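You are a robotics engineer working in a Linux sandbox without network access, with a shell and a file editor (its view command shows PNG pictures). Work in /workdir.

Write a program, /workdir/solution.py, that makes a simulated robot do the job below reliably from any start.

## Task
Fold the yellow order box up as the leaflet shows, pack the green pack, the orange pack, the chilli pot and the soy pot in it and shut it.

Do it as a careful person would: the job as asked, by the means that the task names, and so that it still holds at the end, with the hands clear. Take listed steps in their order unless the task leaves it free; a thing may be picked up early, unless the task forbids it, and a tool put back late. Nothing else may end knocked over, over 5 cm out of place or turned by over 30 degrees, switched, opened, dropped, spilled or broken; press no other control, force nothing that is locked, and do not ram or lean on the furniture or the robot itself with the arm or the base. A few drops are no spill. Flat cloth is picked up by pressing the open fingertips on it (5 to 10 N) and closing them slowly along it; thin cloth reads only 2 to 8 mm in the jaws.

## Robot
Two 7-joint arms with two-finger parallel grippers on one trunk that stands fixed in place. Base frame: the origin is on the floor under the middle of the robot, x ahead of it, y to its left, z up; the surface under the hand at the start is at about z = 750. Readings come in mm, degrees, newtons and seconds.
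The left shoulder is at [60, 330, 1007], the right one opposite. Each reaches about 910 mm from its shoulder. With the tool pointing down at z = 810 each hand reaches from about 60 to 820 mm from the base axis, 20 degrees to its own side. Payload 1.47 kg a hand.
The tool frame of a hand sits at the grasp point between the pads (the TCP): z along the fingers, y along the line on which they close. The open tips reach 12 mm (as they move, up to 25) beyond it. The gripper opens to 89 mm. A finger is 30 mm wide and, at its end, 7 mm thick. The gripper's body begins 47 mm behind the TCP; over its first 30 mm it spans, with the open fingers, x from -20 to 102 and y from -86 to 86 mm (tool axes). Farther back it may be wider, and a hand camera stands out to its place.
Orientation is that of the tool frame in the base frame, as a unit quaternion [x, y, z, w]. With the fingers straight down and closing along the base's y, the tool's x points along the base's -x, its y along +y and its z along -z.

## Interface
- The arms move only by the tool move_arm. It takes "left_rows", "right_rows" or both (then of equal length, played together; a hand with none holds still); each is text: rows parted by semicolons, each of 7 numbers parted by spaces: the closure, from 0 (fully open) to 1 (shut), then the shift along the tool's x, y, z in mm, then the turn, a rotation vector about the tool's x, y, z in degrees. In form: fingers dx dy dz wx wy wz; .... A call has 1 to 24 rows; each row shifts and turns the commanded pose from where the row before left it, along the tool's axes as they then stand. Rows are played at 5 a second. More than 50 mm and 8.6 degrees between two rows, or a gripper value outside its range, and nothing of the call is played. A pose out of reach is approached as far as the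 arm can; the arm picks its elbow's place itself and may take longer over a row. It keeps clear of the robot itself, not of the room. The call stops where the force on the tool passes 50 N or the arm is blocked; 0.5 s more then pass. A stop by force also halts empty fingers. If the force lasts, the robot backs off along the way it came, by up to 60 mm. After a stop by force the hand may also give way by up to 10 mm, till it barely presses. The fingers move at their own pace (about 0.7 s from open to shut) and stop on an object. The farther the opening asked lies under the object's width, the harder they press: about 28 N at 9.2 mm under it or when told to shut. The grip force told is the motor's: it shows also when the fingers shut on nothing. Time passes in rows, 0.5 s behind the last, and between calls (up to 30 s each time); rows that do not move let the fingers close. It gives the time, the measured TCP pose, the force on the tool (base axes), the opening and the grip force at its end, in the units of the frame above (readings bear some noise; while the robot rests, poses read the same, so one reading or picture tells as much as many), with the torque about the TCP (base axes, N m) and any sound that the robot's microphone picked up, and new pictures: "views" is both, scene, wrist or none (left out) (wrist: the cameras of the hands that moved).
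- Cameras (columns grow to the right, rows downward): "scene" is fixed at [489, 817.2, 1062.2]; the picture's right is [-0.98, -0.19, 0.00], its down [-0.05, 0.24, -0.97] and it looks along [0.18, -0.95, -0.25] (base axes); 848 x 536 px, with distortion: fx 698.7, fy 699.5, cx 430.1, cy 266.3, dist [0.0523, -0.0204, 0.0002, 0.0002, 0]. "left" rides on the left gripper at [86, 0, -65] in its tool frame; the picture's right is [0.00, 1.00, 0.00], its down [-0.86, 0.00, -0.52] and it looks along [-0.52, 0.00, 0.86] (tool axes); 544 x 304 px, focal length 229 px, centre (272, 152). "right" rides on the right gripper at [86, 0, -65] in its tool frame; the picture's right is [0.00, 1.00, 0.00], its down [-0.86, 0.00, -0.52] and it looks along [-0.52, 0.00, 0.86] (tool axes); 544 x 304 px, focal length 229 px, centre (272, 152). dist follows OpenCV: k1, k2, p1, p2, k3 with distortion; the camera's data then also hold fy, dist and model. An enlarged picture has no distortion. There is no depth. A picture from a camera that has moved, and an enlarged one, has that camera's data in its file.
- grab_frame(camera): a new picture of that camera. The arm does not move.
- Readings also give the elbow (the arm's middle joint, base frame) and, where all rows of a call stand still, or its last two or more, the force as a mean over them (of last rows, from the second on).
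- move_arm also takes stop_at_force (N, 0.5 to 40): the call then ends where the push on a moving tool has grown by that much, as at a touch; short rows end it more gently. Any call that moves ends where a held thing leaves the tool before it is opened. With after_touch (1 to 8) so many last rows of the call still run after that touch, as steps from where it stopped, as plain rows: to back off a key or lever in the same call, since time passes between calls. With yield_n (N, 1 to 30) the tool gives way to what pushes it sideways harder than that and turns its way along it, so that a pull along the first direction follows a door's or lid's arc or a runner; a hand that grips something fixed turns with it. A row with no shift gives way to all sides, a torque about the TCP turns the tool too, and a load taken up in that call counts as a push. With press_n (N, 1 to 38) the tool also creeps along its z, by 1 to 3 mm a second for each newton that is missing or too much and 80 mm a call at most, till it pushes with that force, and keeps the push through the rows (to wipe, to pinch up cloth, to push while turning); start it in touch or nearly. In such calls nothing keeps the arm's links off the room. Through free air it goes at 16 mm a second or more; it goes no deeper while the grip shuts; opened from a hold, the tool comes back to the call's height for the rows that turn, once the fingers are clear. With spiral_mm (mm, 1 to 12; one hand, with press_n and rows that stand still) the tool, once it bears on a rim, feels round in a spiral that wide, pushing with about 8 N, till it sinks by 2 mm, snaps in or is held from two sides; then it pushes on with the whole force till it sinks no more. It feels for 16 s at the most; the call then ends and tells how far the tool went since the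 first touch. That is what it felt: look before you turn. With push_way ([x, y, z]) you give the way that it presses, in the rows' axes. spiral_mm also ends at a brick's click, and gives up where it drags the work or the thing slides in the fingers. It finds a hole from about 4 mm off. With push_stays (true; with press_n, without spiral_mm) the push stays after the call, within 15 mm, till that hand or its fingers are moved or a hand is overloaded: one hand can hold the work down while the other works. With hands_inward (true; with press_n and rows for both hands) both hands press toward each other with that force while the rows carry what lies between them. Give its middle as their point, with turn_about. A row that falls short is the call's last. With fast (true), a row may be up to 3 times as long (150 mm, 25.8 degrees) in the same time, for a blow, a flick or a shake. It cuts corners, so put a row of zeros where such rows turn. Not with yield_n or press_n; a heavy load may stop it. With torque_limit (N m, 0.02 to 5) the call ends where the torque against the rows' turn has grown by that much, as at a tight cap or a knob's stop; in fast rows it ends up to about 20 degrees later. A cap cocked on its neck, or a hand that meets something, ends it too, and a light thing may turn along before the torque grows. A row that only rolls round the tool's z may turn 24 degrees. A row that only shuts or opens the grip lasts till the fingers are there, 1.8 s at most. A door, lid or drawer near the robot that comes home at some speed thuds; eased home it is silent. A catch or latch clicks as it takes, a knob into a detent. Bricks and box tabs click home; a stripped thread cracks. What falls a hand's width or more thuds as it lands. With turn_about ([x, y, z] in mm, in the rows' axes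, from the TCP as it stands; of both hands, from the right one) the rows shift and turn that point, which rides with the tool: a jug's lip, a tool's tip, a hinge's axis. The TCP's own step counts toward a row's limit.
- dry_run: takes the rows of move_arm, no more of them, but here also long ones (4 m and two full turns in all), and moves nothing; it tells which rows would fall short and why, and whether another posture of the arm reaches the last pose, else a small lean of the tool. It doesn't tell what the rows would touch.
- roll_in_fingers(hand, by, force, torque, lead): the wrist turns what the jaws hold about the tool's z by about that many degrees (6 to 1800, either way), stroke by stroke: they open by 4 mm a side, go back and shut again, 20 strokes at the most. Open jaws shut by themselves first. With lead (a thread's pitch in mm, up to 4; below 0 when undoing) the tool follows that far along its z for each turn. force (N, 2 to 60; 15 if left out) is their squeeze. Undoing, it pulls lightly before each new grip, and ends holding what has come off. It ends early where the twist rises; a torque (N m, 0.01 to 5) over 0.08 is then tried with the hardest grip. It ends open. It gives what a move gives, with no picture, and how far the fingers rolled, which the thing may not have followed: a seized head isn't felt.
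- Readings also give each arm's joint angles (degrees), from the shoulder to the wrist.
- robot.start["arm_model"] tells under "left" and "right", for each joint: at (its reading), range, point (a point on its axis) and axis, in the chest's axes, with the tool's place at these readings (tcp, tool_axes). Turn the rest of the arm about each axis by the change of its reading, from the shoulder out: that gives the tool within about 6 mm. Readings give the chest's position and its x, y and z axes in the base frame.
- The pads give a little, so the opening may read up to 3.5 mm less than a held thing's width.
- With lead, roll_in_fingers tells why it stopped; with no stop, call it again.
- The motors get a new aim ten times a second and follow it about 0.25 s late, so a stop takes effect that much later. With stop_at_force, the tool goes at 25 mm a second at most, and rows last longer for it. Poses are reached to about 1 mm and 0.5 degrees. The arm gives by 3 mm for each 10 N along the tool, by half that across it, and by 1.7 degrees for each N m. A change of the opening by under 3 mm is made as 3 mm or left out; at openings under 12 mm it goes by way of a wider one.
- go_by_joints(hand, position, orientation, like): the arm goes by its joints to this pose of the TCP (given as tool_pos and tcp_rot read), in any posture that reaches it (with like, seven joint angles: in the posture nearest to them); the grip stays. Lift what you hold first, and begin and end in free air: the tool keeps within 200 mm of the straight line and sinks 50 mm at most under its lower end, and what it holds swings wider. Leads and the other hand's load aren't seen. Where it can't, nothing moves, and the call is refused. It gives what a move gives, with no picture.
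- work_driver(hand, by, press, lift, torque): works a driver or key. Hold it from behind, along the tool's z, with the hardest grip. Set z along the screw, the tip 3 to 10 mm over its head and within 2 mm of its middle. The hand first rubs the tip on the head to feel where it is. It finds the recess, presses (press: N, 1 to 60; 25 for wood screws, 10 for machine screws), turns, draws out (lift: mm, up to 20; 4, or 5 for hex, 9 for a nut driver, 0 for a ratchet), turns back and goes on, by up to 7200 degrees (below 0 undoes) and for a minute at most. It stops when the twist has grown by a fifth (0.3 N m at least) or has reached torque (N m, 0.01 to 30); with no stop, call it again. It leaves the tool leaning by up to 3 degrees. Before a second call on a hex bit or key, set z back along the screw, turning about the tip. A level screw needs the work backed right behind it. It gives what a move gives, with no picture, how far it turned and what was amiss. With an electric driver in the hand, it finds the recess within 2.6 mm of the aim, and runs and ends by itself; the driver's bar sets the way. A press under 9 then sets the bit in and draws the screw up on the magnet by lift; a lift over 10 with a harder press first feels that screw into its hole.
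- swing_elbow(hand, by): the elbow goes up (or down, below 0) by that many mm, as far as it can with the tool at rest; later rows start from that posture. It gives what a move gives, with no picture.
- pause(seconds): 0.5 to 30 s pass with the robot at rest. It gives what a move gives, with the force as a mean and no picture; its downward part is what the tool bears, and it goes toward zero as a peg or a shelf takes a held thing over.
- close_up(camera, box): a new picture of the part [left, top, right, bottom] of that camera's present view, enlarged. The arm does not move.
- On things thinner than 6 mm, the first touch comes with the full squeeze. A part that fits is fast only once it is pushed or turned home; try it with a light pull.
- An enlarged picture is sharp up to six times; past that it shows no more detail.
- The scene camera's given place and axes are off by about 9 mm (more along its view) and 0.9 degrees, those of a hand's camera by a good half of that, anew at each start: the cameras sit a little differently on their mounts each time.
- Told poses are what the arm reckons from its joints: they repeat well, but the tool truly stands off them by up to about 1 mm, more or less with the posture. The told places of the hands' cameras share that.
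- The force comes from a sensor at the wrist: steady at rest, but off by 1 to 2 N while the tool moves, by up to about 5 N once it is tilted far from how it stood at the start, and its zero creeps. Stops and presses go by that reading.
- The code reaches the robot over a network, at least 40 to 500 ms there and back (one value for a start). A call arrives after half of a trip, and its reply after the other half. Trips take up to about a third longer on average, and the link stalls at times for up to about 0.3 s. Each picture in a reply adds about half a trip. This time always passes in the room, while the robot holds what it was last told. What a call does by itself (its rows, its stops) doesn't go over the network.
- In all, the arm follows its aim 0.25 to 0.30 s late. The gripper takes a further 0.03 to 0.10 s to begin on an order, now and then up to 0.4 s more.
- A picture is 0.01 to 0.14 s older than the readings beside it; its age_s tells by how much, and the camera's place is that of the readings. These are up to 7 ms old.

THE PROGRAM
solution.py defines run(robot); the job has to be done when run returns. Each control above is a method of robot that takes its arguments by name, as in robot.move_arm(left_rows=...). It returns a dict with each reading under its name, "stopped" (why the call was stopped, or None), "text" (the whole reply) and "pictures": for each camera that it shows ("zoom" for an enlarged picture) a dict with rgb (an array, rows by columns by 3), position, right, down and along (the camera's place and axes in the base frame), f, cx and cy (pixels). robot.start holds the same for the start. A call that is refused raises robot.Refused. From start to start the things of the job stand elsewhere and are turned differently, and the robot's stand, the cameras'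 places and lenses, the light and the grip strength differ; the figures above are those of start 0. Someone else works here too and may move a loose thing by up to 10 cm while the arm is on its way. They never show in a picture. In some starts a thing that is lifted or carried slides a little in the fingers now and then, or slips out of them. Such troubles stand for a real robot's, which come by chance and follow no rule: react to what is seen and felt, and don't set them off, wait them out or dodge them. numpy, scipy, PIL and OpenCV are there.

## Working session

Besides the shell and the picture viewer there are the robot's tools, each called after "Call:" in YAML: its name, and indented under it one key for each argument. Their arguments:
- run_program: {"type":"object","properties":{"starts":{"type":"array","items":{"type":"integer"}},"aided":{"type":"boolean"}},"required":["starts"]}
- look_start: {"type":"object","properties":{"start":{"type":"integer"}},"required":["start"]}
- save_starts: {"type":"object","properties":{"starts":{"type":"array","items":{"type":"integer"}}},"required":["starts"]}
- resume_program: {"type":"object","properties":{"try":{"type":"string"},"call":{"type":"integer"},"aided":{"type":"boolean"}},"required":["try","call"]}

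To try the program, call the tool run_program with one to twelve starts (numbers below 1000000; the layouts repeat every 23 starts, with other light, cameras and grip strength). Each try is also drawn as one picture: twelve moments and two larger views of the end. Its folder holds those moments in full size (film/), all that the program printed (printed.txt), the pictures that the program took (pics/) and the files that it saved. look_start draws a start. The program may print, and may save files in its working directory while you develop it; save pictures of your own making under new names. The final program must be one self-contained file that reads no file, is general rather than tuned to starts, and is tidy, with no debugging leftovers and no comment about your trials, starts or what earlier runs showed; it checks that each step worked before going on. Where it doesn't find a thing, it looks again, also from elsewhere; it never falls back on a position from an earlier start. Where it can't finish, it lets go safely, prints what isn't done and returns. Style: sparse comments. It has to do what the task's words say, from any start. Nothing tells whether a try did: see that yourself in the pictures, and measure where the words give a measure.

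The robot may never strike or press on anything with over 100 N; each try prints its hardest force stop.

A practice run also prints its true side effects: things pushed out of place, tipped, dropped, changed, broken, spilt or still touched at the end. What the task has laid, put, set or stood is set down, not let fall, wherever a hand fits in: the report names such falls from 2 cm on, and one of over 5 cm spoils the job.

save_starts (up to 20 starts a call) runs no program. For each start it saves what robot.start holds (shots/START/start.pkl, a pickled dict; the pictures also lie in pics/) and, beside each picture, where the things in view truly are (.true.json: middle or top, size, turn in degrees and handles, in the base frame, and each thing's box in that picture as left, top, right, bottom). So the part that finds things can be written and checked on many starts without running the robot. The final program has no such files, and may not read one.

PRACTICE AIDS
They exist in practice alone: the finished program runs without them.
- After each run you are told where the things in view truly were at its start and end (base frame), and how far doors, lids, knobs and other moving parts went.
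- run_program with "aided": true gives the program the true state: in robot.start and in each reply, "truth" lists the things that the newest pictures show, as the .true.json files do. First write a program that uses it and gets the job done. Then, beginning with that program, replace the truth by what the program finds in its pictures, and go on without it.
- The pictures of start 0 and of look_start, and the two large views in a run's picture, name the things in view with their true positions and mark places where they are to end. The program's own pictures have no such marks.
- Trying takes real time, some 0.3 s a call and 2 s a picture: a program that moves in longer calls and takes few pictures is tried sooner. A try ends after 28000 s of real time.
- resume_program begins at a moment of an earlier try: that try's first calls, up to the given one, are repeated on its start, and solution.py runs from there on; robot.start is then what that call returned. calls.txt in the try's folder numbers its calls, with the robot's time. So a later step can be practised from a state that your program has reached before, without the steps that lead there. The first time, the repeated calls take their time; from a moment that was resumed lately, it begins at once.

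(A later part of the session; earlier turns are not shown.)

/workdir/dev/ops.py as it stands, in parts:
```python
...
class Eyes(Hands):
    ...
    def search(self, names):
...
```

```bash
cd /workdir && sed -n 340,680p dev/ops.py
```

```text
        self.travel(s, self.bracing(s, 190, -45, 85), 85)
        self.go(s, [self.bracing(s, 55, -45, 85), self.bracing(s, 55, -28, 50), self.bracing(s)], 25)
        self.bear_down(s, 12)

    def unbrace(self, s):
        self.go(s, self.bracing(s), 5)
        self.go(s, [self.bracing(s, 55, -26, 50), self.bracing(s, 55, -45, 90), self.bracing(s, 190, -45, 90)], 25)

    def slide_back(self, by):
        self.brace(RIGHT)
        self.go(RIGHT, self.shifted(RIGHT, [0, by, 0]), 8)
        self.box = Place(*self.box.world([0, by, 0]), self.box.yaw)
        self.unbrace(RIGHT)

    def fold_ear(self, s, e, wall, to, first):
        """e is -1 for the front ear and 1 for the back ear."""
        up, inward = np.array([0, e * cosd(wall), sind(wall)]), np.array([0, -e * sind(wall), cosd(wall)])
        def finger(a, off=0):
            along, face = [cosd(a), 0, 0] + sind(a) * inward, [sind(a), 0, 0] - cosd(a) * inward
            back = np.interp(a, [10, 90], [15, -22] if e > 0 else [-22, 0])
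            h = np.interp(a, [30, 100], [19 if e > 0 else 24, 24])
            cam = np.interp(a, [60, 130], [120, 70]) if e > 0 else 65
            pose = self.touching(s, [96, e * HALF_Y, 1] + h * up + 38 * along, face, off, cam=cam, out=40, back=back)
            lowest = pose.tip[2] - np.abs(pose.R[2]) @ [15.5, 6.5, 0]
            return pose.moved([0, 0, max(0, self.box.origin[2] + 2 + 3 * (a > 0) - lowest)])
        start = finger(first, 14)
        near = start.moved(self.box.R @ [s * 20, e * 22, 12])
        self.travel(s, near.moved(self.box.R @ [s * 55, 0, 35]), 75)
        self.go(s, [near, start] + [finger(a) for a in arc(first, to, 12)], 14, stop_at_force=18)
        self.mark('ear pushed')
        self.go(s, self.shifted(s, [75, -e * 15, 45]), 25)

    def fold_ears(self, s, to):
        """Folds those ears on side s that are not yet in."""
        ears = [(e, wall, self.angles.get((name, s), 0)) for e, wall, name in ((1, 85, 'back ear'), (-1, 55, 'front ear'))]
        if min(angle for *_, angle in ears) >= EAR_IN:
            return
        self.brace(-s)
        for e, wall, angle in ears:
            if angle < EAR_IN:
                self.fold_ear(s, e, wall, to, angle - 15 if angle > 40 else min(angle - 5, -25 * (e > 0)))
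        self.unbrace(-s)

    def square_back(self, s):
        def finger(u, y):
            return self.touching(s, [u, y, 90], [0, 1, 0], out=45, back=20)
        self.travel(s, finger(185, 92), 90)
        self.go(s, [finger(70, 92), finger(70, 75)], 30)
        self.go(s, [finger(70, HALF_Y - 8), finger(70, 85)], 8)
        self.go(s, finger(200, 85))

    def grip_front(self, s, wall=57):
        def hand(h, gap, wall=wall):
            pose = self.P(s, 45, -HALF_Y, 1 + h, gap, 90, out=38)
            return self.about(pose, [0, -HALF_Y, 1], [90 - wall, 0, 0])
        # Leaning outward first takes the wrist round its stretched posture.
        self.travel(s, hand(100, 36, 90).moved(self.box.R @ [0, -35, 0]), 110)
        self.go(s, hand(85, 36))
        self.go(s, [hand(24, 36), hand(24, 0), hand(24, 0)], 15)

    def pusher(self, s, u, z, gap, out, y=10, back=-42):
        """Pose that puts the lowest corner of the finger nearer the box's middle at (u, y, z)."""
        return self.P(s, u, y, z, gap, 0, out, back, at=(-14, -gap / 2 - 3))

    def roll_wall(self, s, lifted, upright=None):
        def lifter(a):
            t = (a - 30) / 60
            return self.pusher(s, HALF_X + 92 * cosd(a) + 12 * sind(a), 92 * sind(a) - 12 * cosd(a), 56 * t, 45 - 45 * t, -30, 0)
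        self.travel(s, self.pusher(s, 240, 26, 0, 45, -30, 0), 110)
        lower = [self.arms.aim[-s]]
        self.go(-s, lifted, 12)
        self.go(s, self.pusher(s, 192, 26, 0, 45, -30, 0), 15)
        self.mark('under')
        self.arms.move({s: [self.arms.aim[s].toward(lifter(30), t) for t in np.linspace(0.125, 1, 8)], -s: lower}, 10)
        self.go(s, [lifter(a) for a in arc(30, 90)] + [self.pusher(s, HALF_X + 10, 94, 56, 0, -20, -24)], 14)
        self.mark('up')
        if upright:
            self.go(-s, upright, 8)
        keys = [self.pusher(s, 96 - 40 * sind(a) + 7 * cosd(a), 57 + 40 * cosd(a) + 3 * sind(a), 56, 0, -20, -24) for a in arc(10, 90, 10)]
        self.go(s, keys, 6)
        self.go(s, [self.pusher(s, u, z, gap, 0, -20, -24) for u, z, gap in ((54, 42, 52), (60, 26, 40), (76, 20, 21))], 5)
        self.mark('150')
        def cage(z, gap=7, u=97.5, y=25, back=-42):
            return self.P(s, u, y, z, gap, back=back)
        self.go(s, [cage(27, 22, 89, -7, -24), cage(30, 22, 89), cage(24, 22, 89)], 6)
        self.arms.clicks = 0
        self.go(s, [cage(23, 12, 94), cage(23), cage(23), cage(16)], 4)
        for z in range(13, 2, -2):
            self.go(s, cage(z), 2)
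            if self.arms.read(s, 'force')[2] > 16 or self.arms.clicks > 1:
                break
        self.mark('pressed %d' % z)
        for k in range(5):
            if self.arms.clicks > 1:
                break
            self.go(s, [cage(z - k // 2, gap) for gap in (13, 13, 0, 0, 0, 0, 13, 13)], 14)
        self.go(s, [cage(z, 24), cage(28, 24, 96), cage(28, 24, 96, -7, -24)], 6)
        self.mark('latched %d after %d' % (self.arms.clicks, k))
        if not self.arms.clicks:
            raise Failed("the %s wall's tabs did not click home" % NAME[s])
        return cage(28, 0, 96, -7, -24)

    def let_wall_go(self, s):
        free = self.arms.aim[s].moved(gap=26)
        self.go(s, [free, free, free.moved([0, 0, 60]), free.moved(self.box.R @ [s * 90, -40, 90])], 20)

    def roll_walls(self):
        self.grip_front(LEFT)
        self.square_back(RIGHT)
        self.mark('gripped')
        grip = self.arms.aim[LEFT]
        pinch = self.roll_wall(RIGHT, self.about(grip, [-217, 0, 0], [0, -9, 0]).moved([0, 0, 22]),
                               [self.about(grip, [0, -HALF_Y, 1], [-33, 0, 0])])
        self.go(RIGHT, [pinch] * 3)
        free = self.arms.aim[LEFT].moved(gap=30)
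        self.go(LEFT, [free, free, free.moved(-free.R[:, 2] * 70)], 20)
        self.roll_wall(LEFT, self.arms.aim[RIGHT].moved([0, 0, 66]))
        for s in (LEFT, RIGHT):
            self.let_wall_go(s)


class Packing(Tray):
    def holds(self, s, name):
        return -2 < self.arms.read(s, 'opening') - ITEMS[name][0] < 4

    def item_hand(self, name, place, z, gap=None, lean=16):
        """Pose for holding the item at this place, z above the table."""
        width = ITEMS[name][0]
        return place.pose(1, 0, 0, z + (15 if width > 45 else 19), gap or width - 3, 0, back=lean)

    def grip(self, s, name, place, z, room, lean):
        """Comes down round the item and shuts on it; tells whether it is held."""
        width = ITEMS[name][0]
        def hand(up, gap=None):
            return self.item_hand(name, place, z + up, gap, lean)
        self.go(s, [hand(55, width + room), hand(22, width + room)], 15)
        if not self.arms.move({s: hand(0, width + room)}, 4, stop_at_force=6):
            self.go(s, [hand(0, width + 8), hand(0), hand(0)], 10)
            self.mark('gripped %s %s' % (self.arms.read(s, 'opening'), self.arms.read(s, 'finger_force')))
            if self.holds(s, name):
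                return True
        self.go(s, [self.arms.aim[s].moved(gap=width + room)] * 2 + [hand(55, width + room)], 15)
        return False

    def take(self, s, name, lean, heading):
        """Grips an item on the table after a look from close above; returns its place, turned like the hand."""
        width = ITEMS[name][0]
        def stance():
            item = self.items[name]
            yaw = bearing(s, self.item_hand(name, item, 0, None, lean)) - 90
            return Place(*item.origin, yaw + (wrap(2 * (item.yaw - yaw)) / 2 if width > 45 else s * heading))
        for _ in range(6):
            before = stance()
            for z in (55, 150):
                self.travel(s, in_reach(s, self.item_hand(name, before, z, width + 28, lean)), 70)
                if self.spot(name, self.look([s]), before.origin, 150):
                    break
            else:
                self.search([name])
            at = stance()
            if np.linalg.norm(at.origin - before.origin) < 20 and abs(wrap(at.yaw - before.yaw)) < 15:
                if z > 55:
                    self.travel(s, self.item_hand(name, at, 55, width + 28, lean), 70)
                if self.grip(s, name, at, 0, 28, lean):
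                    return at
        raise Failed('the %s could not be gripped' % name)

    def move_aside(self, name, goal):
        s, width = self.side(name), ITEMS[name][0]
        for _ in range(3):
            at = self.take(s, name, 0, 0)
            there = Place(*goal, at.yaw)
            keys = [self.item_hand(name, place, z, None, 0) for place, z in ((at, 6), (there, 6), (there, 0))]
            self.arms.move({s: keys}, 10, carrying=True)
            held = self.holds(s, name)
            self.items[name] = Place(*self.arms.aim[s].tip[:2], goal[2], at.yaw)
            self.go(s, [self.arms.aim[s].moved(gap=width + 20)] * 3 + [self.shifted(s, [0, 0, 55], width + 20)], 15)
            if held:
                return
        raise Failed('the %s could not be moved aside' % name)

    def over(self, s, x, y, skew=0):
        """An item's place in or beside the box; toward the box the hand turns its camera away from the lid."""
        return Place(*self.box.world([x, y, 0]), self.box.yaw + skew + s * np.interp(s * x, [60, 270], [180, 135]))

    def set_down(self, s, name, x, y):
        if self.holds(s, name):
            self.arms.move({s: self.item_hand(name, self.over(s, x, y), CARD)}, 4, carrying=True, stop_at_force=5)
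        free = self.arms.aim[s].moved(gap=ITEMS[name][0] + 4)
        self.go(s, [free] * 3 + [free.moved([0, 0, self.box.origin[2] + 95 - free.tip[2]])], 12)
        if s * self.box.local(free.tip)[0] < 200:
            self.go(s, [self.item_hand(name, self.over(s, u, -15), 90, free.gap) for u in (x, s * 270)])

    def carry_in(self, name, x, y):
        """Takes the item from the table and sets it down at (x, y) in the box."""
        s = self.side(name)
        at = self.take(s, name, 16, 70)
        lane = self.over(s, s * 270, -15)
        way = [(at, 38)] + [(Place(*lane.origin, yaw), 38) for yaw in arc(at.yaw, lane.yaw, 45)]
        way += [(self.over(s, u, v), z) for u, v, z in ((s * 170, -15, 72), (x, -15, 72), (x, y, 68), (x, y, 36))]
        if not self.arms.move({s: [self.item_hand(name, place, z) for place, z in way]}, 20, carrying=True):
            self.arms.sync(s)
        elif self.holds(s, name):
            raise Failed('the %s was stopped on its way' % name)
        self.mark('carried %s' % self.holds(s, name))
        self.set_down(s, name, x, y)

    def shift_in_box(self, name, x, y):
        """Takes up an item that lies elsewhere in the box and sets it down at (x, y)."""
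        s, width, (u, v, skew) = self.side(name), ITEMS[name][0], self.seat(name)
        at = self.over(s, np.clip(u, width / 2 - 80, 80 - width / 2), v, np.clip(skew, -35, 35))
        self.travel(s, self.item_hand(name, self.over(s, s * 270, -15), 90, width + 10), 240)
        self.go(s, [self.item_hand(name, place, 90, width + 10) for place in (self.over(s, u, -15), at)])
        if self.grip(s, name, at, CARD, 10, 16):
            lift = 36 if np.hypot(u - x, v - y) > 25 else 6
            way = [(at, lift), (self.over(s, x, y), lift)]
            self.arms.move({s: [self.item_hand(name, place, z) for place, z in way]}, 10, carrying=True)
        self.set_down(s, name, x, y)

    def seat(self, name):
        """Where the item lies in the box's frame, and how far it is turned from lying lengthwise."""
        item = self.items[name]
        return *self.box.local(item.origin)[:2], wrap(2 * (item.yaw - self.box.yaw)) / 2 * (ITEMS[name][0] > 45)

    def seen_in_box(self, name):
        if not self.spot(name, self.views, self.box.world([0, 0, CARD]), 90, boxed=True):
            return False
        x, y, _ = self.seat(name)
        return abs(x) < HALF_X and abs(y) < HALF_Y

    def pack(self, name, x, y):
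        boxed = False
        for _ in range(5):
            self.attempt(self.shift_in_box if boxed else self.carry_in, name, x, y)
            self.survey()
            boxed = self.seen_in_box(name)
            if not boxed:
                self.search([name])
                continue
            u, v, skew = self.seat(name)
            if abs(u - x) < 10 and abs(v - y) < 12 and abs(skew) < 14:
                return
        raise Failed('the %s did not come to lie in its place' % name)

    def over_middle(self, z, gap, y=4, at=(0, 0)):
        return self.P(RIGHT, 0, y, z, gap, 180, back=-16, at=at)

    def work_in_box(self, keys, step):
        self.travel(RIGHT, self.over_middle(100, keys[0].gap, -21), 100)
        self.go(RIGHT, [self.over_middle(75, keys[0].gap), keys[0]], 12)
        self.go(RIGHT, keys[1:], step)
        gap = keys[-1].gap
        self.go(RIGHT, [self.over_middle(75, gap), self.over_middle(105, gap, -21)], 15)
        self.go(RIGHT, self.P(RIGHT, 270, -15, 110, gap, -130, back=-16))

    def spread(self):
        """Opens the jaws between the packs to make room for the pots."""
        self.work_in_box([self.over_middle(20, gap) for gap in (0, 15, 15, 22, 22, 28, 28, 34, 34, 34, 28)], 15)

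    def gather(self):
        """Presses a fingertip on each pack and draws both against the pots, which leaves room for the lid's wings."""
        steps = [(36, 84), (30, 84)] + [(30, gap) for gap in (84, 80.5, 77, 73.5, 70, 66.5, 63, 63)] + [(36, 63)]
        self.work_in_box([self.over_middle(z, gap, at=(12.5, 0)) for z, gap in steps], 3)


class Closing(Packing):
    """Steps 6 and 7 of the leaflet."""

    def pinch_lid(self):
        """Takes the lid by its top and breaks its crease in; the light box would slide away from a stiff one."""
        def hand(z, gap):
            return self.P(RIGHT, 20, HALF_Y, z, gap, -90)
        self.travel(RIGHT, hand(245, 50), 245)
        self.go(RIGHT, [hand(160, 50), hand(160, 0), hand(160, 0)], 20)
        bends = [*arc(0, 48, 4), *arc(48, -4, 4), 0]
        self.go(RIGHT, [self.about(hand(160, 0), [0, HALF_Y, WALL + 1], [a, 0, 0]) for a in bends], 10)

    def fold_wing(self, s):
        """The near finger takes the wing round its crease, then the jaws shut on wing and lid."""
        def finger(a, off=0):
            return self.touching(s, [90 + 35 * cosd(a), HALF_Y - 35 * sind(a), 122], [sind(a), cosd(a), 0], off, near=46,
                                 cam=90, out=57, back=np.interp(a, [30, 90], [20, 0]))
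        def jaws(gap):
            return self.P(s, 60, HALF_Y - max(gap / 2 - 6.5, 0), 122, gap, 90, 57)
        self.travel(s, finger(0, 14).moved(self.box.R @ [s * 60, 0, 25]), 130)
        self.go(s, [finger(0, 14)] + [finger(a) for a in arc(0, 135, 12)], 12)
        self.go(s, [jaws(gap) for gap in (28, 13, 0, 0, 13, 13, 0, 0, 0)], 13)
        self.mark('wing pinched %s %s' % (self.arms.read(s, 'opening'), self.arms.read(s, 'finger_force')))
        if not 3.5 < self.arms.read(s, 'opening') < 14:
            raise Failed('the %s wing is not between the jaws' % NAME[s])

    def let_wing_go(self, s):
        def hand(u, gap):
            return self.P(s, u, HALF_Y + 7 - gap / 2, 122, gap, 90, 57)
        self.go(s, [hand(60, 14), hand(60, 72), hand(60, 72)], 12)
        self.go(s, [hand(125, 72), hand(190, 72).moved([0, 0, 30])], 25)

    def fold_tuck(self):
        def finger(a, off=0):
            return self.touching(RIGHT, [25, HALF_Y - 38 * sind(a), 173 + 38 * cosd(a)], [0, cosd(a), sind(a)], off, out=20)
        self.travel(RIGHT, finger(0, 10), 240)
        self.go(RIGHT, [finger(a) for a in arc(0, 146, 12)], 10)
        self.go(RIGHT, [finger(a) for a in arc(130, 70, 15)] + [finger(70, 25)], 15)
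        self.go(RIGHT, self.shifted(RIGHT, [170, 0, 0]))

    def fold_flaps(self):
        self.pinch_lid()
        self.fold_wing(LEFT)
        free = self.arms.aim[RIGHT].moved(gap=40)
        self.go(RIGHT, [free, free, free.moved([0, 0, 85])], 25)
        self.fold_tuck()
        self.fold_wing(RIGHT)
        for s in (RIGHT, LEFT):
            self.let_wing_go(s)

    def lower_lid(self):
        """The far finger pushes the lid down while the near one keeps the tuck flap upright."""
        def hand(a, r=78, gap=None):
            y, z = HALF_Y - r * sind(a) + cosd(a), WALL + 1 + r * cosd(a) + sind(a)
            gap = gap or (116 - r) * sind(a) + cosd(a) - 1
            return self.P(RIGHT, 10, y - gap / 2, z, gap, -90)
        self.travel(RIGHT, hand(-6, 100, 86), 215)
        self.go(RIGHT, [hand(a, 100 - a * 22 / 48, 86) for a in arc(0, 48, 6)] + [hand(59, 78, 86)] + [hand(60)] * 3, 8)
        self.mark('tuck in')
        self.go(RIGHT, [hand(a) for a in arc(60, 72, 2)] + [hand(74, 78, 54), hand(89, 78, 56)], 4)
        self.mark('lid 89')
        self.go(RIGHT, self.shifted(RIGHT, [0, 0, 45]), 10)

    def press_lid(self):
        self.travel(RIGHT, self.P(RIGHT, 0, -42, 70, 0, -90), 100)
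        self.arms.move({RIGHT: self.P(RIGHT, 0, -42, 52, 0, -90)}, 2, stop_at_force=6)
        self.go(RIGHT, self.shifted(RIGHT, [0, 0, 50]), 10)
```

```bash
cd /workdir && cat dev/job.py dev/dbg.py; cat mk mkdev S L from; cat dev/kin.py dev/w5.py dev/w1.py
```

```text
class Job(Closing):
    def get_bearings(self):
        start = self.robot.start
        views = [View(s, start['pictures'][NAME[s]], self.arms.aim, self.mounts[s]) for s in NAME]
        self.box = find_blank(views, TABLE_Z)
        self.park()
        self.box = find_blank(self.look(), TABLE_Z)
        for _ in range(3):
            felt = self.box
            self.feel_table()
            if self.calibrate() and np.linalg.norm(self.box.origin - felt.origin) < 45:
                self.search([name for name in ITEMS if not self.spot(name, self.views[2:4])])
                return
        raise Failed('the flat blank was not recognised')

    def set_up(self):
        self.edge = self.feel_edge()
        self.mark('edge %s %.1f' % (self.edge.origin.round(1), self.edge.yaw))
        self.goal = self.choose_place(self.edge)
        self.park()
        for _ in range(3):
            if not self.clear_way(self.goal):
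                break
            self.search(list(ITEMS))
        self.survey()
        self.align(self.goal)

    def raise_walls(self):
        ears = pairs('back ear')
        for _ in range(3):
            self.attempt(self.start_back_crease)
            self.survey({'back': 22}, ['back'])
            if self.angles['back'] > 13:
                break
        else:
            raise Failed("the back wall's crease did not take")
        for _ in range(3):
            self.attempt(self.raise_front)
            self.survey({'front': 65}, ['front', 'back'], [LEFT])
            if self.angles['front'] > 48:
                break
        else:
            raise Failed('the front wall does not stay up')
        self.let_go(RIGHT)
        for _ in range(3):
            self.attempt(self.raise_back)
            self.survey({'back': 95, **dict.fromkeys(ears, -25)}, ['front', 'back', 'lid'] + ears)
            if self.angles['back'] > 68:
                break
        else:
            raise Failed('the back wall does not stay up')
        for _ in range(3):
            if self.box.origin[0] < WORK_X - 25:
                self.attempt(self.slide_back, WORK_X - self.box.origin[0])
                self.survey({}, ['front', 'back', 'lid'] + ears)

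    def turn_ears_in(self):
        ears = pairs('front ear', 'back ear')
        for to in (156, 162, 168):
            for s in NAME:
                self.attempt(self.fold_ears, s, to)
            self.survey({'front': 55, 'back': 85, **dict.fromkeys(ears, 80)}, ['front', 'back', 'lid'] + ears)
            self.angles.update({ear: flap_angle(self.views, self.box, self.angles, ear) for ear in ears if self.angles[ear] > 40})
            self.mark('ears %s' % [round(self.angles[ear]) for ear in ears])
            if min(self.angles[ear] for ear in ears) >= EAR_IN:
                return
        if min(self.angles[ear] for ear in ears) < EAR_IN - 12:
            raise Failed('an ear does not stay in')

    def finish_tray(self):
        self.roll_walls()
        upright = ['front', 'back'] + pairs('front ear', 'back ear', 'outer', 'top', 'inner')
        self.survey(dict.fromkeys(upright, 90), ['lid', 'tuck'] + pairs('outer'))
        if min(self.angles[wall] for wall in pairs('outer')) < 78:
            raise Failed('a side wall does not stay up')
        self.angles.update(dict.fromkeys(upright, 90))

    def fill(self):
        s = self.side('green pack')
        self.pack('green pack', 42 * s, 4)
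        self.pack('orange pack', -42 * s, 4)
        self.spread()
        self.pack('chilli pot', 0, 28)
        self.pack('soy pot', 0, -19)
        self.gather()
        self.survey({}, ['lid', 'tuck'])
        if not all([self.seen_in_box(name) for name in ITEMS]):
            raise Failed('not all four things are seen in the box')

    def fold_lid_flaps(self):
        wings = pairs('wing')
        for _ in range(2):
            self.attempt(self.fold_flaps)
            self.survey({'tuck': 72, **dict.fromkeys(wings, 100)}, ['lid', 'tuck'] + wings)
            if self.angles['tuck'] > 50 and min(self.angles[wing] for wing in wings) > 78:
                return
        raise Failed("the lid's flaps do not stay folded")

    def shut(self):
        for _ in range(3):
            self.attempt(self.lower_lid)
            self.attempt(self.press_lid)
            self.survey({'lid': 90, 'tuck': 90, **dict.fromkeys(pairs('wing'), 92)}, ['lid'])
            if self.angles['lid'] > 82:
                return
        raise Failed('the lid does not stay shut')

    def steps(self):
        return [('finding the blank and the things to pack', self.get_bearings),
                ("laying the blank at the table's edge", self.set_up),
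                ('raising the front and back walls', self.raise_walls),
                ('turning the ears in', self.turn_ears_in),
                ('rolling the side walls in', self.finish_tray),
                ('packing', self.fill),
                ("folding the lid's flaps", self.fold_lid_flaps),
                ('shutting the lid', self.shut)]


def run(robot):
    job = Job(robot)
    steps = job.steps()
    try:
        while steps:
            steps[0][1]()
            steps.pop(0)
        print('The box is folded, packed and shut.')
    except (Failed, robot.Refused) as trouble:
        print('Stopped: %s. Not done: %s.' % (trouble, '; '.join(name for name, _ in steps)))
        try:
            job.retreat()
        except (Failed, robot.Refused) as trouble:
            print('The hands could not draw back:', trouble)


def short(k): return k.replace('yellow order box ', '').replace('left ', 'L').replace('right ', 'R').replace(' wall', '').replace(' flap', '').replace('lid wing', 'wing').replace('front ear', 'fe').replace('back ear', 'be').replace('wall ', '')
def sh(k): return k if isinstance(k, str) else NAME[k[1]][0].upper() + {'front ear': 'fe', 'back ear': 'be'}.get(k[0], k[0])
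import sys, pickle, base64, traceback
LOG = None
def say(*a): print(*a, file=LOG, flush=True)
class Count:
    def __init__(s, r, n): s.r, s.n, s.start, s.T, s.elbow = r, n, r.start, {}, []
    def __getattr__(s, k):
        f = getattr(s.r, k)
        if k == 'Refused': return f
        def g(**a):
            r = f(**a); s.n += 1
            s.T.update({t['name']: t for t in r.get('truth') or []})
            if 'left_elbow' in r: s.elbow.append([*r['left_elbow'], *r['right_elbow']])
            if r.get('heard'): say('SOUND', s.n, r['heard'])
            if r.get('stopped') and ('as much as' not in r['stopped'] or a.get('stop_at_force', 0) > 10): say('STOP', s.n, r['stopped'][:70])
            for l in r.get('text', '').split('\n'):
                if any(w in l for w in ('short', 'reach', 'limit ')): say('NOTE', s.n, l[:200])
            return r
        return g
STATE = None
FIRST = 0
class Dev(Job):
    ang = {}
    def __init__(self, robot):
        st = pickle.loads(base64.b64decode(STATE)) if STATE else None
        self.aided = 'truth' in robot.start
        super().__init__(Count(robot, st['n'] if st else 0))
        if st:
            self.arms.aim = {h: Pose(*v) for h, v in st['aim'].items()}; self.box = Place(*st['box']); Dev.ang = st['ang']
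            self.items = {k: Place(*v) for k, v in st['items'].items()}; self.mounts, self.angles = st['mounts'], st['angles']
            if st['goal']: self.goal = Place(*st['goal'])
    def look(self, hands=NAME):
        V = super().look(hands); R = self.robot
        pics = {NAME[v.s]: {**v.picture, 'rgb': cv2.imencode('.jpg', v.picture['rgb'], [1, 97])[1]} for v in V}
        pickle.dump(dict(pics=pics, T=R.T, box=(*self.box.origin, self.box.yaw), now={k: v for k, v in self.arms.now.items() if k[:4] in ('left', 'righ')}, angles=self.angles, mounts=self.mounts), open('shot%03d.pkl' % R.n, 'wb'))
        return V
    def mark(self, tag, data=None):
        R = self.robot
        if self.aided and data is None: R.grab_frame(camera='scene')
        T = R.T; t = T.get('yellow order box')
        if tag == 'spot':
            n, sc, p = data; t = T.get(n)
            e = (p.origin[:2] - t['centre'][:2]).round() if t else ''
            return say(R.n, 'spot', n, '%.2f' % sc, 'at', p.origin[:2].round(), 'e', e, round(wrap(p.yaw - t['yaw'])) if t and 'pack' in n else '', 'tilt %d z %d' % (t.get('tilt', 0), t['centre'][2]) if t else '')
        A = {short(k): round(v['now']) for k, v in T.items() if 'now' in v}
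        box = self.box
        if tag == 'SURVEY':
            box, ang = data.model()
            tag += ' q %.2f at %s %.0f ' % (data.quality, box.origin[:2].round(), box.yaw) + ' '.join('%s %d/%s' % (sh(k), ang[k], A.get(sh(k), '?')) for k in data.creases)
        ch = {k: v for k, v in A.items() if abs(v - self.ang.get(k, 0)) > 1}; Dev.ang = {**self.ang, **ch}
        s = f"{tag}: {' '.join('%s=%d' % i for i in ch.items())} | " + (f"box {np.round(box.local(t['centre']) - [0, 0, 1]).astype(int)} {wrap(t['yaw'] - box.yaw):.0f}" + (f" tilt {t['tilt']:.0f}" if t['tilt'] > .5 else '') if t else '')
        for h in NAME:
            F = self.box.R.T @ self.arms.read(h, 'force')
            if np.linalg.norm(F) > 1.5: s += f" {NAME[h][0]}F{np.round(F).astype(int)}"
        pl = lambda p: (*p.origin, p.yaw)
        st = dict(n=R.n, aim={h: (p.gap, p.tip, p.R) for h, p in self.arms.aim.items()}, box=pl(box), ang=Dev.ang, items={k: pl(p) for k, p in self.items.items()},
                  mounts=self.mounts, angles=data.model()[1] if data else self.angles, goal=pl(self.goal) if hasattr(self, 'goal') else None)
        open('states.txt', 'a').write(f"{R.n} {base64.b64encode(pickle.dumps(st)).decode()}\n")
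        E = np.array(R.elbow or [[0] * 6]); R.elbow = R.elbow[-1:]
        say(R.n, s, '| J', *['%d,%d,%d,%d' % tuple(self.arms.read(h, 'joint angles')[[2, 4, 5, 6]]) for h in NAME], 'Ry %d z %d %d' % (E[:, 4].min(), E[:, 2].min(), E[:, 5].min()), 't', round(self.arms.now['clock']))
    def steps(self):
        def logged(name, f):
            def g():
                say('##', name)
                try: f()
                except Exception as e:
                    say('FAILED', repr(e), '' if isinstance(e, Failed) else traceback.format_exc()); self.mark('end'); raise
            return name, g
        return [logged(*s) for s in super().steps()[FIRST:]] + [('', lambda: self.mark('DONE'))]
Job = Dev
plain_run = run
def run(robot):
    global LOG
    LOG = open('log.txt', 'w')
    plain_run(robot)
#!/bin/bash
cd /workdir; cat "$@" > solution.py; python3 -c "import ast;ast.parse(open('solution.py').read())"
#!/bin/bash
cd /workdir; ./mk dev/lib.py dev/see.py dev/ops.py dev/job.py dev/dbg.py "$@"
#!/usr/bin/env python3
# anomalies of a run number
import sys,glob,re
for d in sorted(glob.glob(f'/workdir/runs/{sys.argv[1]}*')):
    L=[l.rstrip() for l in open(d+'/log.txt')]; print('==',d.split('/')[-1],L[-1].split('|')[0][:80],L[-1][-6:]); out=[]
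    info=[]
    for k,l in enumerate(L):
        h=l.split(' | J')[0]; bad=False
        if 'left the tool' in l: continue
        if re.match('STOP|FAILED|Trace',l) or 'INTERR' in l or 'weak' in l or 'carried False' in l or re.match(r'NOTE.*reach',l): bad=True
        m=re.search(r'SURVEY q ([\d.]+).*box \[ *(-?\d+) +(-?\d+) +(-?\d+)\] (-?\d+)',l)
        if m and (float(m[1])<.72 or max(abs(int(m[i])) for i in (2,3,4))>3 or abs(int(m[5]))>1): bad=True
        if m and any(abs(int(a)-int(b))>12 for n,a,b in re.findall(r'(\w+) (-?\d+)/(-?\d+)',l) if n not in('front','Lwing','Rwing')): bad=True
        m=re.search(r'spot \w+ \w+ ([\d.]+).* e \[ *(-?\d+)\. +(-?\d+)\.\]',l)
        if m and (float(m[1])>=.5 and max(abs(int(m[2])),abs(int(m[3])))>4): bad=True
        m=re.search(r'J (-?\d+),\S+ (-?\d+),\S+ Ry (-?\d+)',l)
        if m and (abs(int(m[1]))>60 or abs(int(m[2]))>60 or int(m[3])<-400) and not any('J ' in o for o in out[-1:]): out.append(l.split(':')[0].split('|')[0][:30]+' '+l.split('|')[-1])
        if 'bent' in l and 'bent' not in L[k+1]: info.append('bent '+re.search(r'bent (\d+)',l)[1]+'/'+str(re.findall(r'back=(\d+)',' '.join(L[k-3:k+1]))[-1:]))
        if ' ears [' in l: info.append(re.search(r'ears \[.*?\]',l)[0].replace(' ',''))
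        if 'latched' in l: info.append('lat'+''.join(re.search(r'latched (\d+) after (\d+)',l).groups()))
        if 'dragged' in l: info.append('d')
        if bad: out.append(h[:150])
    print('  ',' '.join(info)); [print('  ',o) for o in out[:int(sys.argv[2]) if len(sys.argv)>2 else 8]]
#!/bin/bash
# ./L RUN_START [from to]  compact log
cd /workdir; grep -v 'left the tool' runs/*$1/log.txt | awk -v a=${2:-0} -v b=${3:-9999} '{n=($1+0>0)?$1:$2+0} n>=a&&n<=b || /^##|^FAIL/' | sed 's/ Ry / /; s/: *|/ |/' | cut -c1-${W:-170}
#!/bin/bash
# ./from RUNNUMBER CALL  -> dev/state.py
cd /workdir; d=$(ls -d runs/$1_*); echo "STATE = '$(grep "^$2 " $d/states.txt | tail -1 | cut -d' ' -f2)'" > dev/state.py; echo $d $(wc -c < dev/state.py)
import numpy as np
from scipy.spatial.transform import Rotation as Rot
# xArm7-like chain, modified DH
AL=np.radians([0,-90,90,90,90,90,-90]); A=[0,0,0,52.5,77.5,0,76]; D=[267,0,293,0,342.5,0,97]
LO=np.array([-175,-116,-175,-3,-175,-95,-175.]); HI=np.array([175,118,175,181,175,178,175.])
SG={'right':np.ones(7),'left':np.array([-1,1,-1,1,-1,1,-1.])}
TOOL=150.
def fk(h,q,all=False):
    q=np.radians(q)*SG[h]; q[3]=np.pi-q[3]
    T=np.eye(4); T[:3,3]=[60,330 if h=='left' else -330,740]; Ts=[]
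    for i in range(7):
        ca,sa,c,s=np.cos(AL[i]),np.sin(AL[i]),np.cos(q[i]),np.sin(q[i])
        T=T@np.array([[c,-s,0,A[i]],[s*ca,c*ca,-sa,-sa*D[i]],[s*sa,c*sa,ca,ca*D[i]],[0,0,0,1]]); Ts.append(T)
    p=T[:3,3]+T[:3,2]*TOOL
    return (p,T[:3,:3],Ts) if all else (p,T[:3,:3])
def jac(h,q):
    p,R,Ts=fk(h,q,True); s=SG[h].copy(); s[3]*=-1
    J=np.zeros((6,7))
    for i,T in enumerate(Ts):
        a=T[:3,2]*s[i]; J[:3,i]=np.cross(a,p-T[:3,3])/1000; J[3:,i]=a
    return p,R,J
def track(h,q,p,R,w=np.ones(7),it=8):
    q=np.array(q,float)
    for _ in range(it):
        p0,R0,J=jac(h,q); e=np.r_[(p-p0)/1000,Rot.from_matrix(R@R0.T).as_rotvec()]
        Jw=J*w; q+=np.degrees(w*(Jw.T@np.linalg.solve(Jw@Jw.T+1e-6*np.eye(6),e)))
    return q
from w3 import *
exec(open('frames.py').read())
def ik(s,p):
    b=bearing(s,p); q0=np.array([s*b,-10,0,60,0,70,s*wrap(b-lean_and_heading(p.R)[1])])
    def f(x):
        q=np.insert(x,2,0); T=arm_frames(s,q)[-1]; return np.r_[T[:3,3]-p.tcp,5*turn_of(T[:3,:3].T@p.R)]
    r=least_squares(f,np.delete(q0,2)); q=np.insert(r.x,2,0); return q,arm_frames(s,q)[3][:3,3],r.cost
if __name__=='__main__':
  for x0 in (380,420,450,480):
    for y0 in (-80,35,80):
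        print(x0,y0,[int(ik(1,Place(x0,y0,750,-90).pose(1,u,y,240,FULL,c))[1][1]) for c,u,y in SURVEYS+SEARCHES])
from v1 import *
def shot(run,n):
    d=load(glob.glob(f'/workdir/runs/*{run}/shot{n:03d}.pkl')[0]); d['V']=views(d,d['mounts']); return d
if __name__=='__main__':
    ims=[]
    for a in sys.argv[1:]:
        r,n=a.split(':'); ims+=[draw(v) for v in shot(r,int(n))['V']]
    sheet(ims,'/workdir/tmp/a.png',min(3,len(ims)))
```

```bash
cd /workdir && ls runs | tail -12; ls runs/037_start7 | head -20; grep -n "go_by_joints" runs/037_start7/calls.txt | cut -c1-330; ./L 037_start7 | tail -40
```

```text
036_start16
036_start19
036_start21
036_start7
037_start1
037_start2
037_start21
037_start4
037_start5
037_start6
037_start7
037_start8
calls.txt
film
film.png
log.txt
pics
printed.txt
shot007.pkl
shot018.pkl
shot022.pkl
shot030.pkl
shot046.pkl
shot051.pkl
shot053.pkl
shot061.pkl
shot069.pkl
shot081.pkl
shot087.pkl
shot098.pkl
shot111.pkl
shot133.pkl
5:5 22.1 s go_by_joints
25:25 70.7 s go_by_joints
28:28 81.1 s go_by_joints
131:131 340.6 s go_by_joints
145:145 378.7 s go_by_joints
173:173 433.9 s go_by_joints
196:196 487.1 s go_by_joints
230:230 590.1 s go_by_joints
232:232 595.3 s go_by_joints
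61 spot orange pack 0.72 at [ 399. -248.] e [-1.  0.] -1 tilt 0 z 764
65 gripped 49.9 18.0 | box [0 0 0] -0 | J -20,-8,39,9 -11,-1,28,9 -339 z 1300 1299 t 167
69 spot soy pot 0.75 at [ 498. -220.] e [-2.  1.]  tilt 0 z 764
73 gripped 39.2 5.1 | box [0 0 0] -0 | J -20,-8,39,9 -12,5,34,-4 -345 z 1302 1278 t 181
81 spot green pack 0.85 at [373. 424.] e [-2.  2.] 0 tilt 0 z 764
81 spot orange pack 0.86 at [ 401. -295.] e [-1. -1.] 0 tilt 0 z 764
81 spot chilli pot 0.73 at [489. 391.] e [-1.  2.]  tilt 0 z 764
81 spot soy pot 0.81 at [ 500. -288.] e [ 0. -0.]  tilt 0 z 764
87 SURVEY q 0.90 at [404.  35.] -91  | box [0 0 0] -0 | J -6,-1,68,89 4,0,67,96 -375 z 1282 1280 t 230
93 dragged | box [-19 -50   0] -1 rF[0 2 8] | J -6,-1,68,89 10,-7,33,39 -321 z 1305 1252 t 245
98 SURVEY q 0.85 at [352.  54.] -92  | box [-1  1  0] -0 | J -6,-1,68,89 1,0,67,96 -323 z 1305 1259 t 254
105 dragged | box [ -5 -20   0] 2 lF[1 3 9] | J -23,-4,21,-59 1,0,67,96 -323 z 1294 1303 t 272
111 SURVEY q 0.80 at [329.  61.] -90  | box [0 0 0] 0 | J -1,0,68,85 1,0,67,96 -323 z 1301 1303 t 283
## raising the front and back walls
120 lifted: back=62 front=5 | box [-1 34 52] 0 tilt 62 rF[ 2 -3 15] | J -28,-72,53,11 11,-8,35,51 -323 z 1234 1253 t 310
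133 SURVEY q 0.76 at [331.  62.] -90 back 22/23: back=23 front=1 | box [-1  0  0] 0 | J -16,-3,68,87 6,0,67,99 -316 z 1097 1253 t 341
141 front pushed: front=135 | box [-2  3  0] -1 lF[ 0 -1  2] rF[ 2 -2 14] | J 27,-89,21,44 14,-8,30,55 -316 z 1227 1273 t 366
146 SURVEY q 0.97 at [334.  61.] -91 front 68/70 back 22/23: front=70 | box [-3  0  0] 0 rF[ 2 -2 14] | J 0,0,68,84 14,-8,30,55 -247 z 1256 1273 t 379
155 under lid | box [-3 -1  0] 0 rF[ 4 -6 27] | J 0,92,61,-75 -1,62,20,67 -334 z 1217 1273 t 400
158 130: back=128 lid=2 | box [-3 -1  0] 0 lF[1 0 2] rF[ 4 -6 28] | J 13,23,58,6 -1,62,19,67 -305 z 1225 1302 t 408
160 press 0 26.3 37.2 bent 134.1: back=138 | box [-3 -1  0] 0 lF[0 1 2] rF[ 4 -6 27] | J 14,24,56,6 -1,62,19,67 -305 z 1281 1302 t 409
162 press 9 19.2 23.1 bent 154.1: Rbe=-21 back=153 Lbe=-21 | box [-3 -1  0] 0 lF[-1  0 26] rF[ 4 -6 28] | J 14,25,54,5 -1,62,19,67 -305 z 1280 1302 t 412
164 press 13 18.9 17.8 bent 160.7: Rbe=-39 back=157 Lbe=-39 | box [-3 -1  0] 0 lF[-2 -2 30] rF[ 4 -6 27] | J 14,25,52,4 -1,62,19,67 -305 z 1279 1302 t 414
166 press 14 18.4 16.0 bent 163.3: Rbe=-59 back=162 Lbe=-59 lid=-3 | box [-3 -1  0] 0 lF[-2 -3 27] rF[ 4 -6 27] | J 14,25,52,4 -1,62,19,67 -305 z 1279 1302 t 415
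176 SURVEY q 0.84 at [333.  64.] -91 front 53/54 back 94/94 lid 0/1 Lbe -32/-34 Rbe -32/-34: Rbe=-34 back=94 Lbe=-34 front=54 lid=1 | box [0 0 0] 0 | J 4,0,68,83 7,0,68,9
187 SURVEY q 0.88 at [460.  61.] -88 front 55/55 back 70/71 lid 0/-1 Lbe -13/-15 Rbe -14/-15: Rbe=-15 back=71 Lbe=-15 lid=-1 | box [0 0 0] 0 | J 4,0,68,83 9,0,68,98 -367 
198 SURVEY q 0.87 at [478.  63.] -88 front 55/55 back 78/79 lid 0/-1 Lbe -19/-21 Rbe -20/-21: Rbe=-21 back=79 Lbe=-21 | box [1 0 0] -0 | J 4,0,68,83 10,0,69,98 -312 z 130
## turning the ears in
205 ear pushed: Rbe=-23 Lbe=149 | box [0 1 0] -0 rF[ 1 -3 12] | J 16,105,26,-11 14,14,25,110 -309 z 1205 1250 t 514
209 ear pushed: Lbe=78 front=59 Lfe=160 | box [0 1 0] -0 lF[0 0 2] rF[ 0 -3 12] | J 15,69,39,20 14,14,25,110 -249 z 1277 1249 t 529
220 ear pushed: Rbe=150 back=81 Lfe=83 | box [1 1 0] -0 lF[ 0 -4 17] | J 24,17,22,101 31,112,12,-13 -337 z 1273 1186 t 561
224 ear pushed: Rbe=78 Rfe=160 back=78 | box [1 1 0] -0 lF[ 0 -4 16] | J 24,17,22,100 38,67,26,30 -314 z 1273 1250 t 576
234 SURVEY q 0.87 at [479.  62.] -88 front 59/58 back 77/78 lid 0/-1 Lfe 82/83 Rfe 77/83 Lbe 79/78 Rbe 71/78: Rfe=83 | box [0 0 0] -0 | J 7,0,68,83 42,0,68,99 -321 z 1273
235 ears [86, 82, 80, 78] | box [0 0 0] -0 | J 7,0,68,83 42,0,68,99 -310 z 1304 1300 t 595
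## rolling the side walls in
243 gripped: back=92 front=57 lid=1 | box [0 2 0] -0 | J 9,139,30,-28 49,9,70,1 -435 z 1297 1148 t 619
STOP 244 stopped in row 3 (right hand): the arm was blocked; the commanded pose
FAILED Failed('the right hand was stopped: stopped in row 3 (right hand): the arm was blocked; the commanded pose is now the measured one') 
245 end | box [-1  2  0] -0 | J 9,139,30,-28 50,10,70,2 -435 z 1297 1159 t 620
STOP 249 stopped in row 5 (right hand): the arm was blocked; the commanded pose
```

```bash
cd /workdir && sed -n 226,236p runs/037_start7/calls.txt; python3 - <<'E'
import re,glob
for d in sorted(glob.glob('runs/03[67]*')):
    out=[]
    for l in open(d+'/log.txt'):
        m=re.search(r'J (-?\d+),\S+ (-?\d+),\S+ Ry (-?\d+)',l)
        if m and (int(m[3])<-378 or ('SURVEY' in l and max(abs(int(m[1])),abs(int(m[2])))>14)): out.append('%s[%s,%s,%s]'%('_'.join(l.split()[:2]),m[1],m[2],m[3]))
    print(d[5:],' '.join(out)[:700])
E
```

```text
226 579.5 s move_arm
227 580.5 s move_arm
228 583.5 s move_arm
229 588.1 s move_arm
230 590.1 s go_by_joints
231 593.9 s move_arm
232 595.3 s go_by_joints
233 595.6 s grab_frame
234 596.0 s grab_frame
235 596.9 s grab_frame
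236 601.4 s move_arm
036_start0 132_SURVEY[-1,-17,-314] 212_SURVEY[15,-7,-322] 423_SURVEY[21,9,-344] 439_SURVEY[21,13,-317]
036_start16 246_gripped:[8,13,-386] 250_under:[9,17,-387] 402_wing[15,20,-392]
036_start19 11_felt[4,3,-383] 239_gripped:[1,13,-384] 243_under:[1,16,-386] 392_wing[14,20,-392]
036_start21 361_SURVEY[-3,15,-324] 398_SURVEY[-1,17,-318] 432_SURVEY[2,22,-324] 466_SURVEY[4,24,-326]
036_start7 12_felt[1,9,-395] 31_CALIBRATED[2,1,-382] 45_felt[11,0,-432] 49_end:[5,7,-439]
037_start1 73_SURVEY[19,4,-375] 84_SURVEY[19,3,-326]
037_start2 
037_start21 141_SURVEY[0,15,-244] 219_SURVEY[0,28,-317] 228_gripped:[2,31,-390] 232_under:[-1,41,-390] 311_SURVEY[0,18,-314] 337_SURVEY[9,27,-314] 355_SURVEY[9,29,-309] 366_SURVEY[9,45,-307] 383_INTERRUPTED[12,53,-432] 393_SURVEY[2,42,-432]
037_start4 349_SURVEY[17,3,-337] 367_SURVEY[17,4,-326] 378_SURVEY[17,0,-340]
037_start5 
037_start6 
037_start7 11_felt[9,11,-395] 133_SURVEY[-16,6,-316] 234_SURVEY[7,42,-321] 243_gripped:[9,49,-435] 245_end:[9,50,-435]
037_start8 120_SURVEY[-15,7,-314] 133_SURVEY[-1,15,-248] 224_SURVEY[4,43,-321] 233_end:[1,49,-435]
```

```bash
cd /workdir && cat dev/w3.py dev/frames.py; W=200 ./L 037_start4 340 500 | tail -32
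```

```text
from w1 import *
exec(open('ops.py').read())
from scipy.spatial import ConvexHull
def dense(box,ang,name):
    R,t=panel_frames(box,ang)[name]; o=np.array(PANELS[name][3],np.float32); g=np.array([(x,y) for x in np.arange(o[:,0].min(),o[:,0].max()+1,3) for y in np.arange(o[:,1].min(),o[:,1].max()+1,3) if cv2.pointPolygonTest(o,(float(x),float(y)),False)>=0])
    return np.vstack([np.c_[g,np.zeros(len(g))],along_outline(PANELS[name][3],2)[0]])@R.T+t
def clear(pose,pts):
    return min((pts@(E:=ConvexHull(p).equations)[:,:3].T+E[:,3]).max(1).min() for p in hand_parts(pose))
class Rec(Closing):
    def __init__(s): s.box=Place(485,0,750,-90); s.K=[]; s.arms=s; s.aim={}
    def travel(s,h,p,z=0): s.K.append(p); s.aim[h]=p
    def go(s,h,k,st=0): s.K+=k if isinstance(k,list) else [k]; s.aim[h]=s.K[-1]
    def mark(s,*a): pass
if __name__=='__main__':
  for e,nm,cases in ((1,'back ear',[(85,-44),(85,-30),(78,-30),(75,-15),(90,-44)]),(-1,'front ear',[(50,0),(55,0),(62,0),(70,0)])):
    for wall,ear in cases:
        J=Rec(); J.fold_ear(1,e,87 if e>0 else 55,156,min(ear-5,-25*(e>0))); ang={'back' if e>0 else 'front':wall,(nm,1):ear}
        path=[a.toward(b,t) for a,b in zip(J.K[:2],J.K[1:3]) for t in np.linspace(0,1,8)]
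        low=min(np.vstack(hand_parts(p))[:,2].min() for p in J.K)-750
        print(nm,wall,ear,'approach',min(clear(p,dense(J.box,ang,(nm,1))) for p in path).round(1),'low',low.round(1),{sh:min(clear(p,dense(J.box,{'back':85,'front':57,**ang},k)) for p in path+J.K[:-1]).round(1) for sh,k in (('wing',('wing',1)),('outer',('outer',1)),('inner',('inner',1)),('back','back'),('front','front'))})
  for r,n in (('035_start0',252),('035_start16',206),('035_start3',237),('035_start3',263),('035_start19',205)):
    d=shot(r,n); ears=pairs('front ear','back ear'); t0=time.time()
    S=Shape(d['V'],Place(*d['box']),d['angles'],['front','back','lid']+ears).search().refine(); b,a=S.model()
    print(r,'q %.2f'%S.quality,[round(a[k]) for k in S.creases],[flap_angle(d['V'],b,a,k) for k in ears],[round(d['T']['yellow order box %s %s'%(NAME[k[1]],k[0])]['now']) for k in ears],round(time.time()-t0,1))
def arm_frames(s, q):
    """Frames of the seven joints and of the TCP at joint readings q."""
    a = np.radians(q) * [s, 1, s, 1, s, 1, s]
    a[3] = np.pi - a[3]
    T = np.eye(4)
    T[:3, 3] = 60, -330 * s, 740
    frames = []
    for t, ca, sa, r, d in zip(a, (1, 0, 0, 0, 0, 0, 0), (0, -1, 1, 1, 1, 1, -1), (0, 0, 0, 52.5, 77.5, 0, 76),
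                               (267, 0, 293, 0, 342.5, 0, 97)):
        c, n = np.cos(t), np.sin(t)
        T = T @ np.array([[c, -n, 0, r], [n * ca, c * ca, -sa, -sa * d], [n * sa, c * sa, ca, ca * d], [0, 0, 0, 1]])
        frames.append(T)
    tool = T.copy()
    tool[:3, 3] += 150 * T[:3, 2]
    return frames + [tool]


## raising the front and back walls
## turning the ears in
## rolling the side walls in
## packing
349 SURVEY q 0.82 at [479. -18.] -90  | box [ 0 -1  0] 0 | J 17,1,68,92 3,0,68,88 -337 z 1248 1302 t 914
349 spot chilli pot 0.82 at [509. -19.] e [ 0. -1.]  tilt 0 z 766
352 spot soy pot 0.70 at [ 632. -378.] e [-2.  0.]  tilt 0 z 764
356 gripped 39.2 3.3 | box [ 0 -1  0] 0 | J 17,1,68,92 0,-19,54,-59 -329 z 1302 1211 t 931
359 carried True | box [ 0 -1  0] 0 | J 17,1,68,92 16,-30,28,-114 -327 z 1302 1213 t 940
367 SURVEY q 0.84 at [479. -18.] -90  | box [ 0 -1  0] 0 | J 17,1,68,92 4,0,68,88 -326 z 1302 1272 t 961
367 spot soy pot 0.85 at [461. -19.] e [-0. -2.]  tilt 0 z 766
378 SURVEY q 0.84 at [479. -18.] -90 lid 0/1 tuck 0/0 | box [ 0 -1  0] 0 | J 17,1,68,92 0,0,68,89 -340 z 1302 1264 t 995
378 spot green pack 0.79 at [483.  38.] e [2. 2.] -1 tilt 0 z 766
378 spot orange pack 0.83 at [484. -67.] e [ 1. -3.] 0 tilt 0 z 766
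378 spot chilli pot 0.82 at [509. -19.] e [ 0. -1.]  tilt 0 z 766
378 spot soy pot 0.84 at [460. -19.] e [-1. -2.]  tilt 0 z 766
## folding the lid's flaps
387 wing pinched 6.8 21.2: Lwing=172 | box [2 3 0] 0 lF[-2 -2  0] rF[-1  3  2] | J 23,67,52,51 14,-5,63,-55 -322 z 1205 1267 t 1030
397 wing pinched 7.3 21.6: Rwing=172 tuck=71 | box [2 1 0] 0 | J 23,67,52,51 2,70,60,48 -357 z 1263 1203 t 1063
406 SURVEY q 0.92 at [488. -21.] -92 lid 7/9 tuck 70/71 Lwing 1/104 Rwing 166/96: Rwing=96 lid=9 Lwing=104 | box [ 1 -1  0] -0 | J 8,0,68,93 9,0,68,89 -344 z 1263 1269 t 1084
415 wing pinched 0.0 17.4: lid=-5 tuck=64 | box [ 0 46  0] -5 | J 16,67,55,51 21,-8,63,-52 -319 z 1191 1264 t 1117
416 INTERRUPTED the left wing is not between the jaws | box [ 0 46  0] -5 | J 16,67,55,51 21,-8,63,-52 -279 z 1258 1264 t 1117
424 SURVEY q 0.88 at [535. -22.] -97 lid -3/-2 tuck 60/61 Lwing 85/104 Rwing 89/96: lid=-2 tuck=61 | box [ 0 -1  0] 0 | J 14,0,69,94 7,0,68,88 -319 z 1258 1264 t 1137
## shutting the lid
429 tuck in: back=91 lid=55 tuck=114 | box [-1 -1  0] 0 rF[ 0 -2  2] | J 14,0,69,94 22,-9,52,-42 -319 z 1300 1252 t 1153
431 lid 89: lid=69 tuck=112 | box [ -2 -19   0] 0 rF[-1  5 11] | J 14,0,69,94 22,-11,46,-40 -277 z 1300 1264 t 1157
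435 INTERRUPTED the right arm fell short by 16 mm: tuck=114 | box [-13  -4   0] 0 rF[ 3 -3 22] | J 14,0,69,94 22,-11,49,-38 -279 z 1300 1264 t 1165
444 SURVEY q 0.83 at [536.  -7.] -97 lid 41/42: lid=42 tuck=71 | box [ 1 -1  0] -0 | J 4,-1,70,92 4,0,70,87 -314 z 1289 1263 t 1184
449 tuck in: lid=57 tuck=114 | box [0 0 0] -0 rF[-2 -2  2] | J 4,-1,70,92 25,-11,53,-40 -314 z 1289 1245 t 1200
451 lid 89: lid=69 tuck=97 | box [ -3 -11   0] -0 rF[-1  6 14] | J 4,-1,70,92 24,-13,47,-37 -274 z 1289 1259 t 1204
461 SURVEY q 0.95 at [541.   4.] -97 lid 87/91: lid=91 tuck=88 | box [ 1 -1  0] 0 | J 4,-1,70,92 7,0,69,89 -312 z 1289 1250 t 1225
462 DONE | box [ 1 -1  0] 0 | J 4,-1,70,92 7,0,69,89 -312 z 1289 1292 t 1225
```

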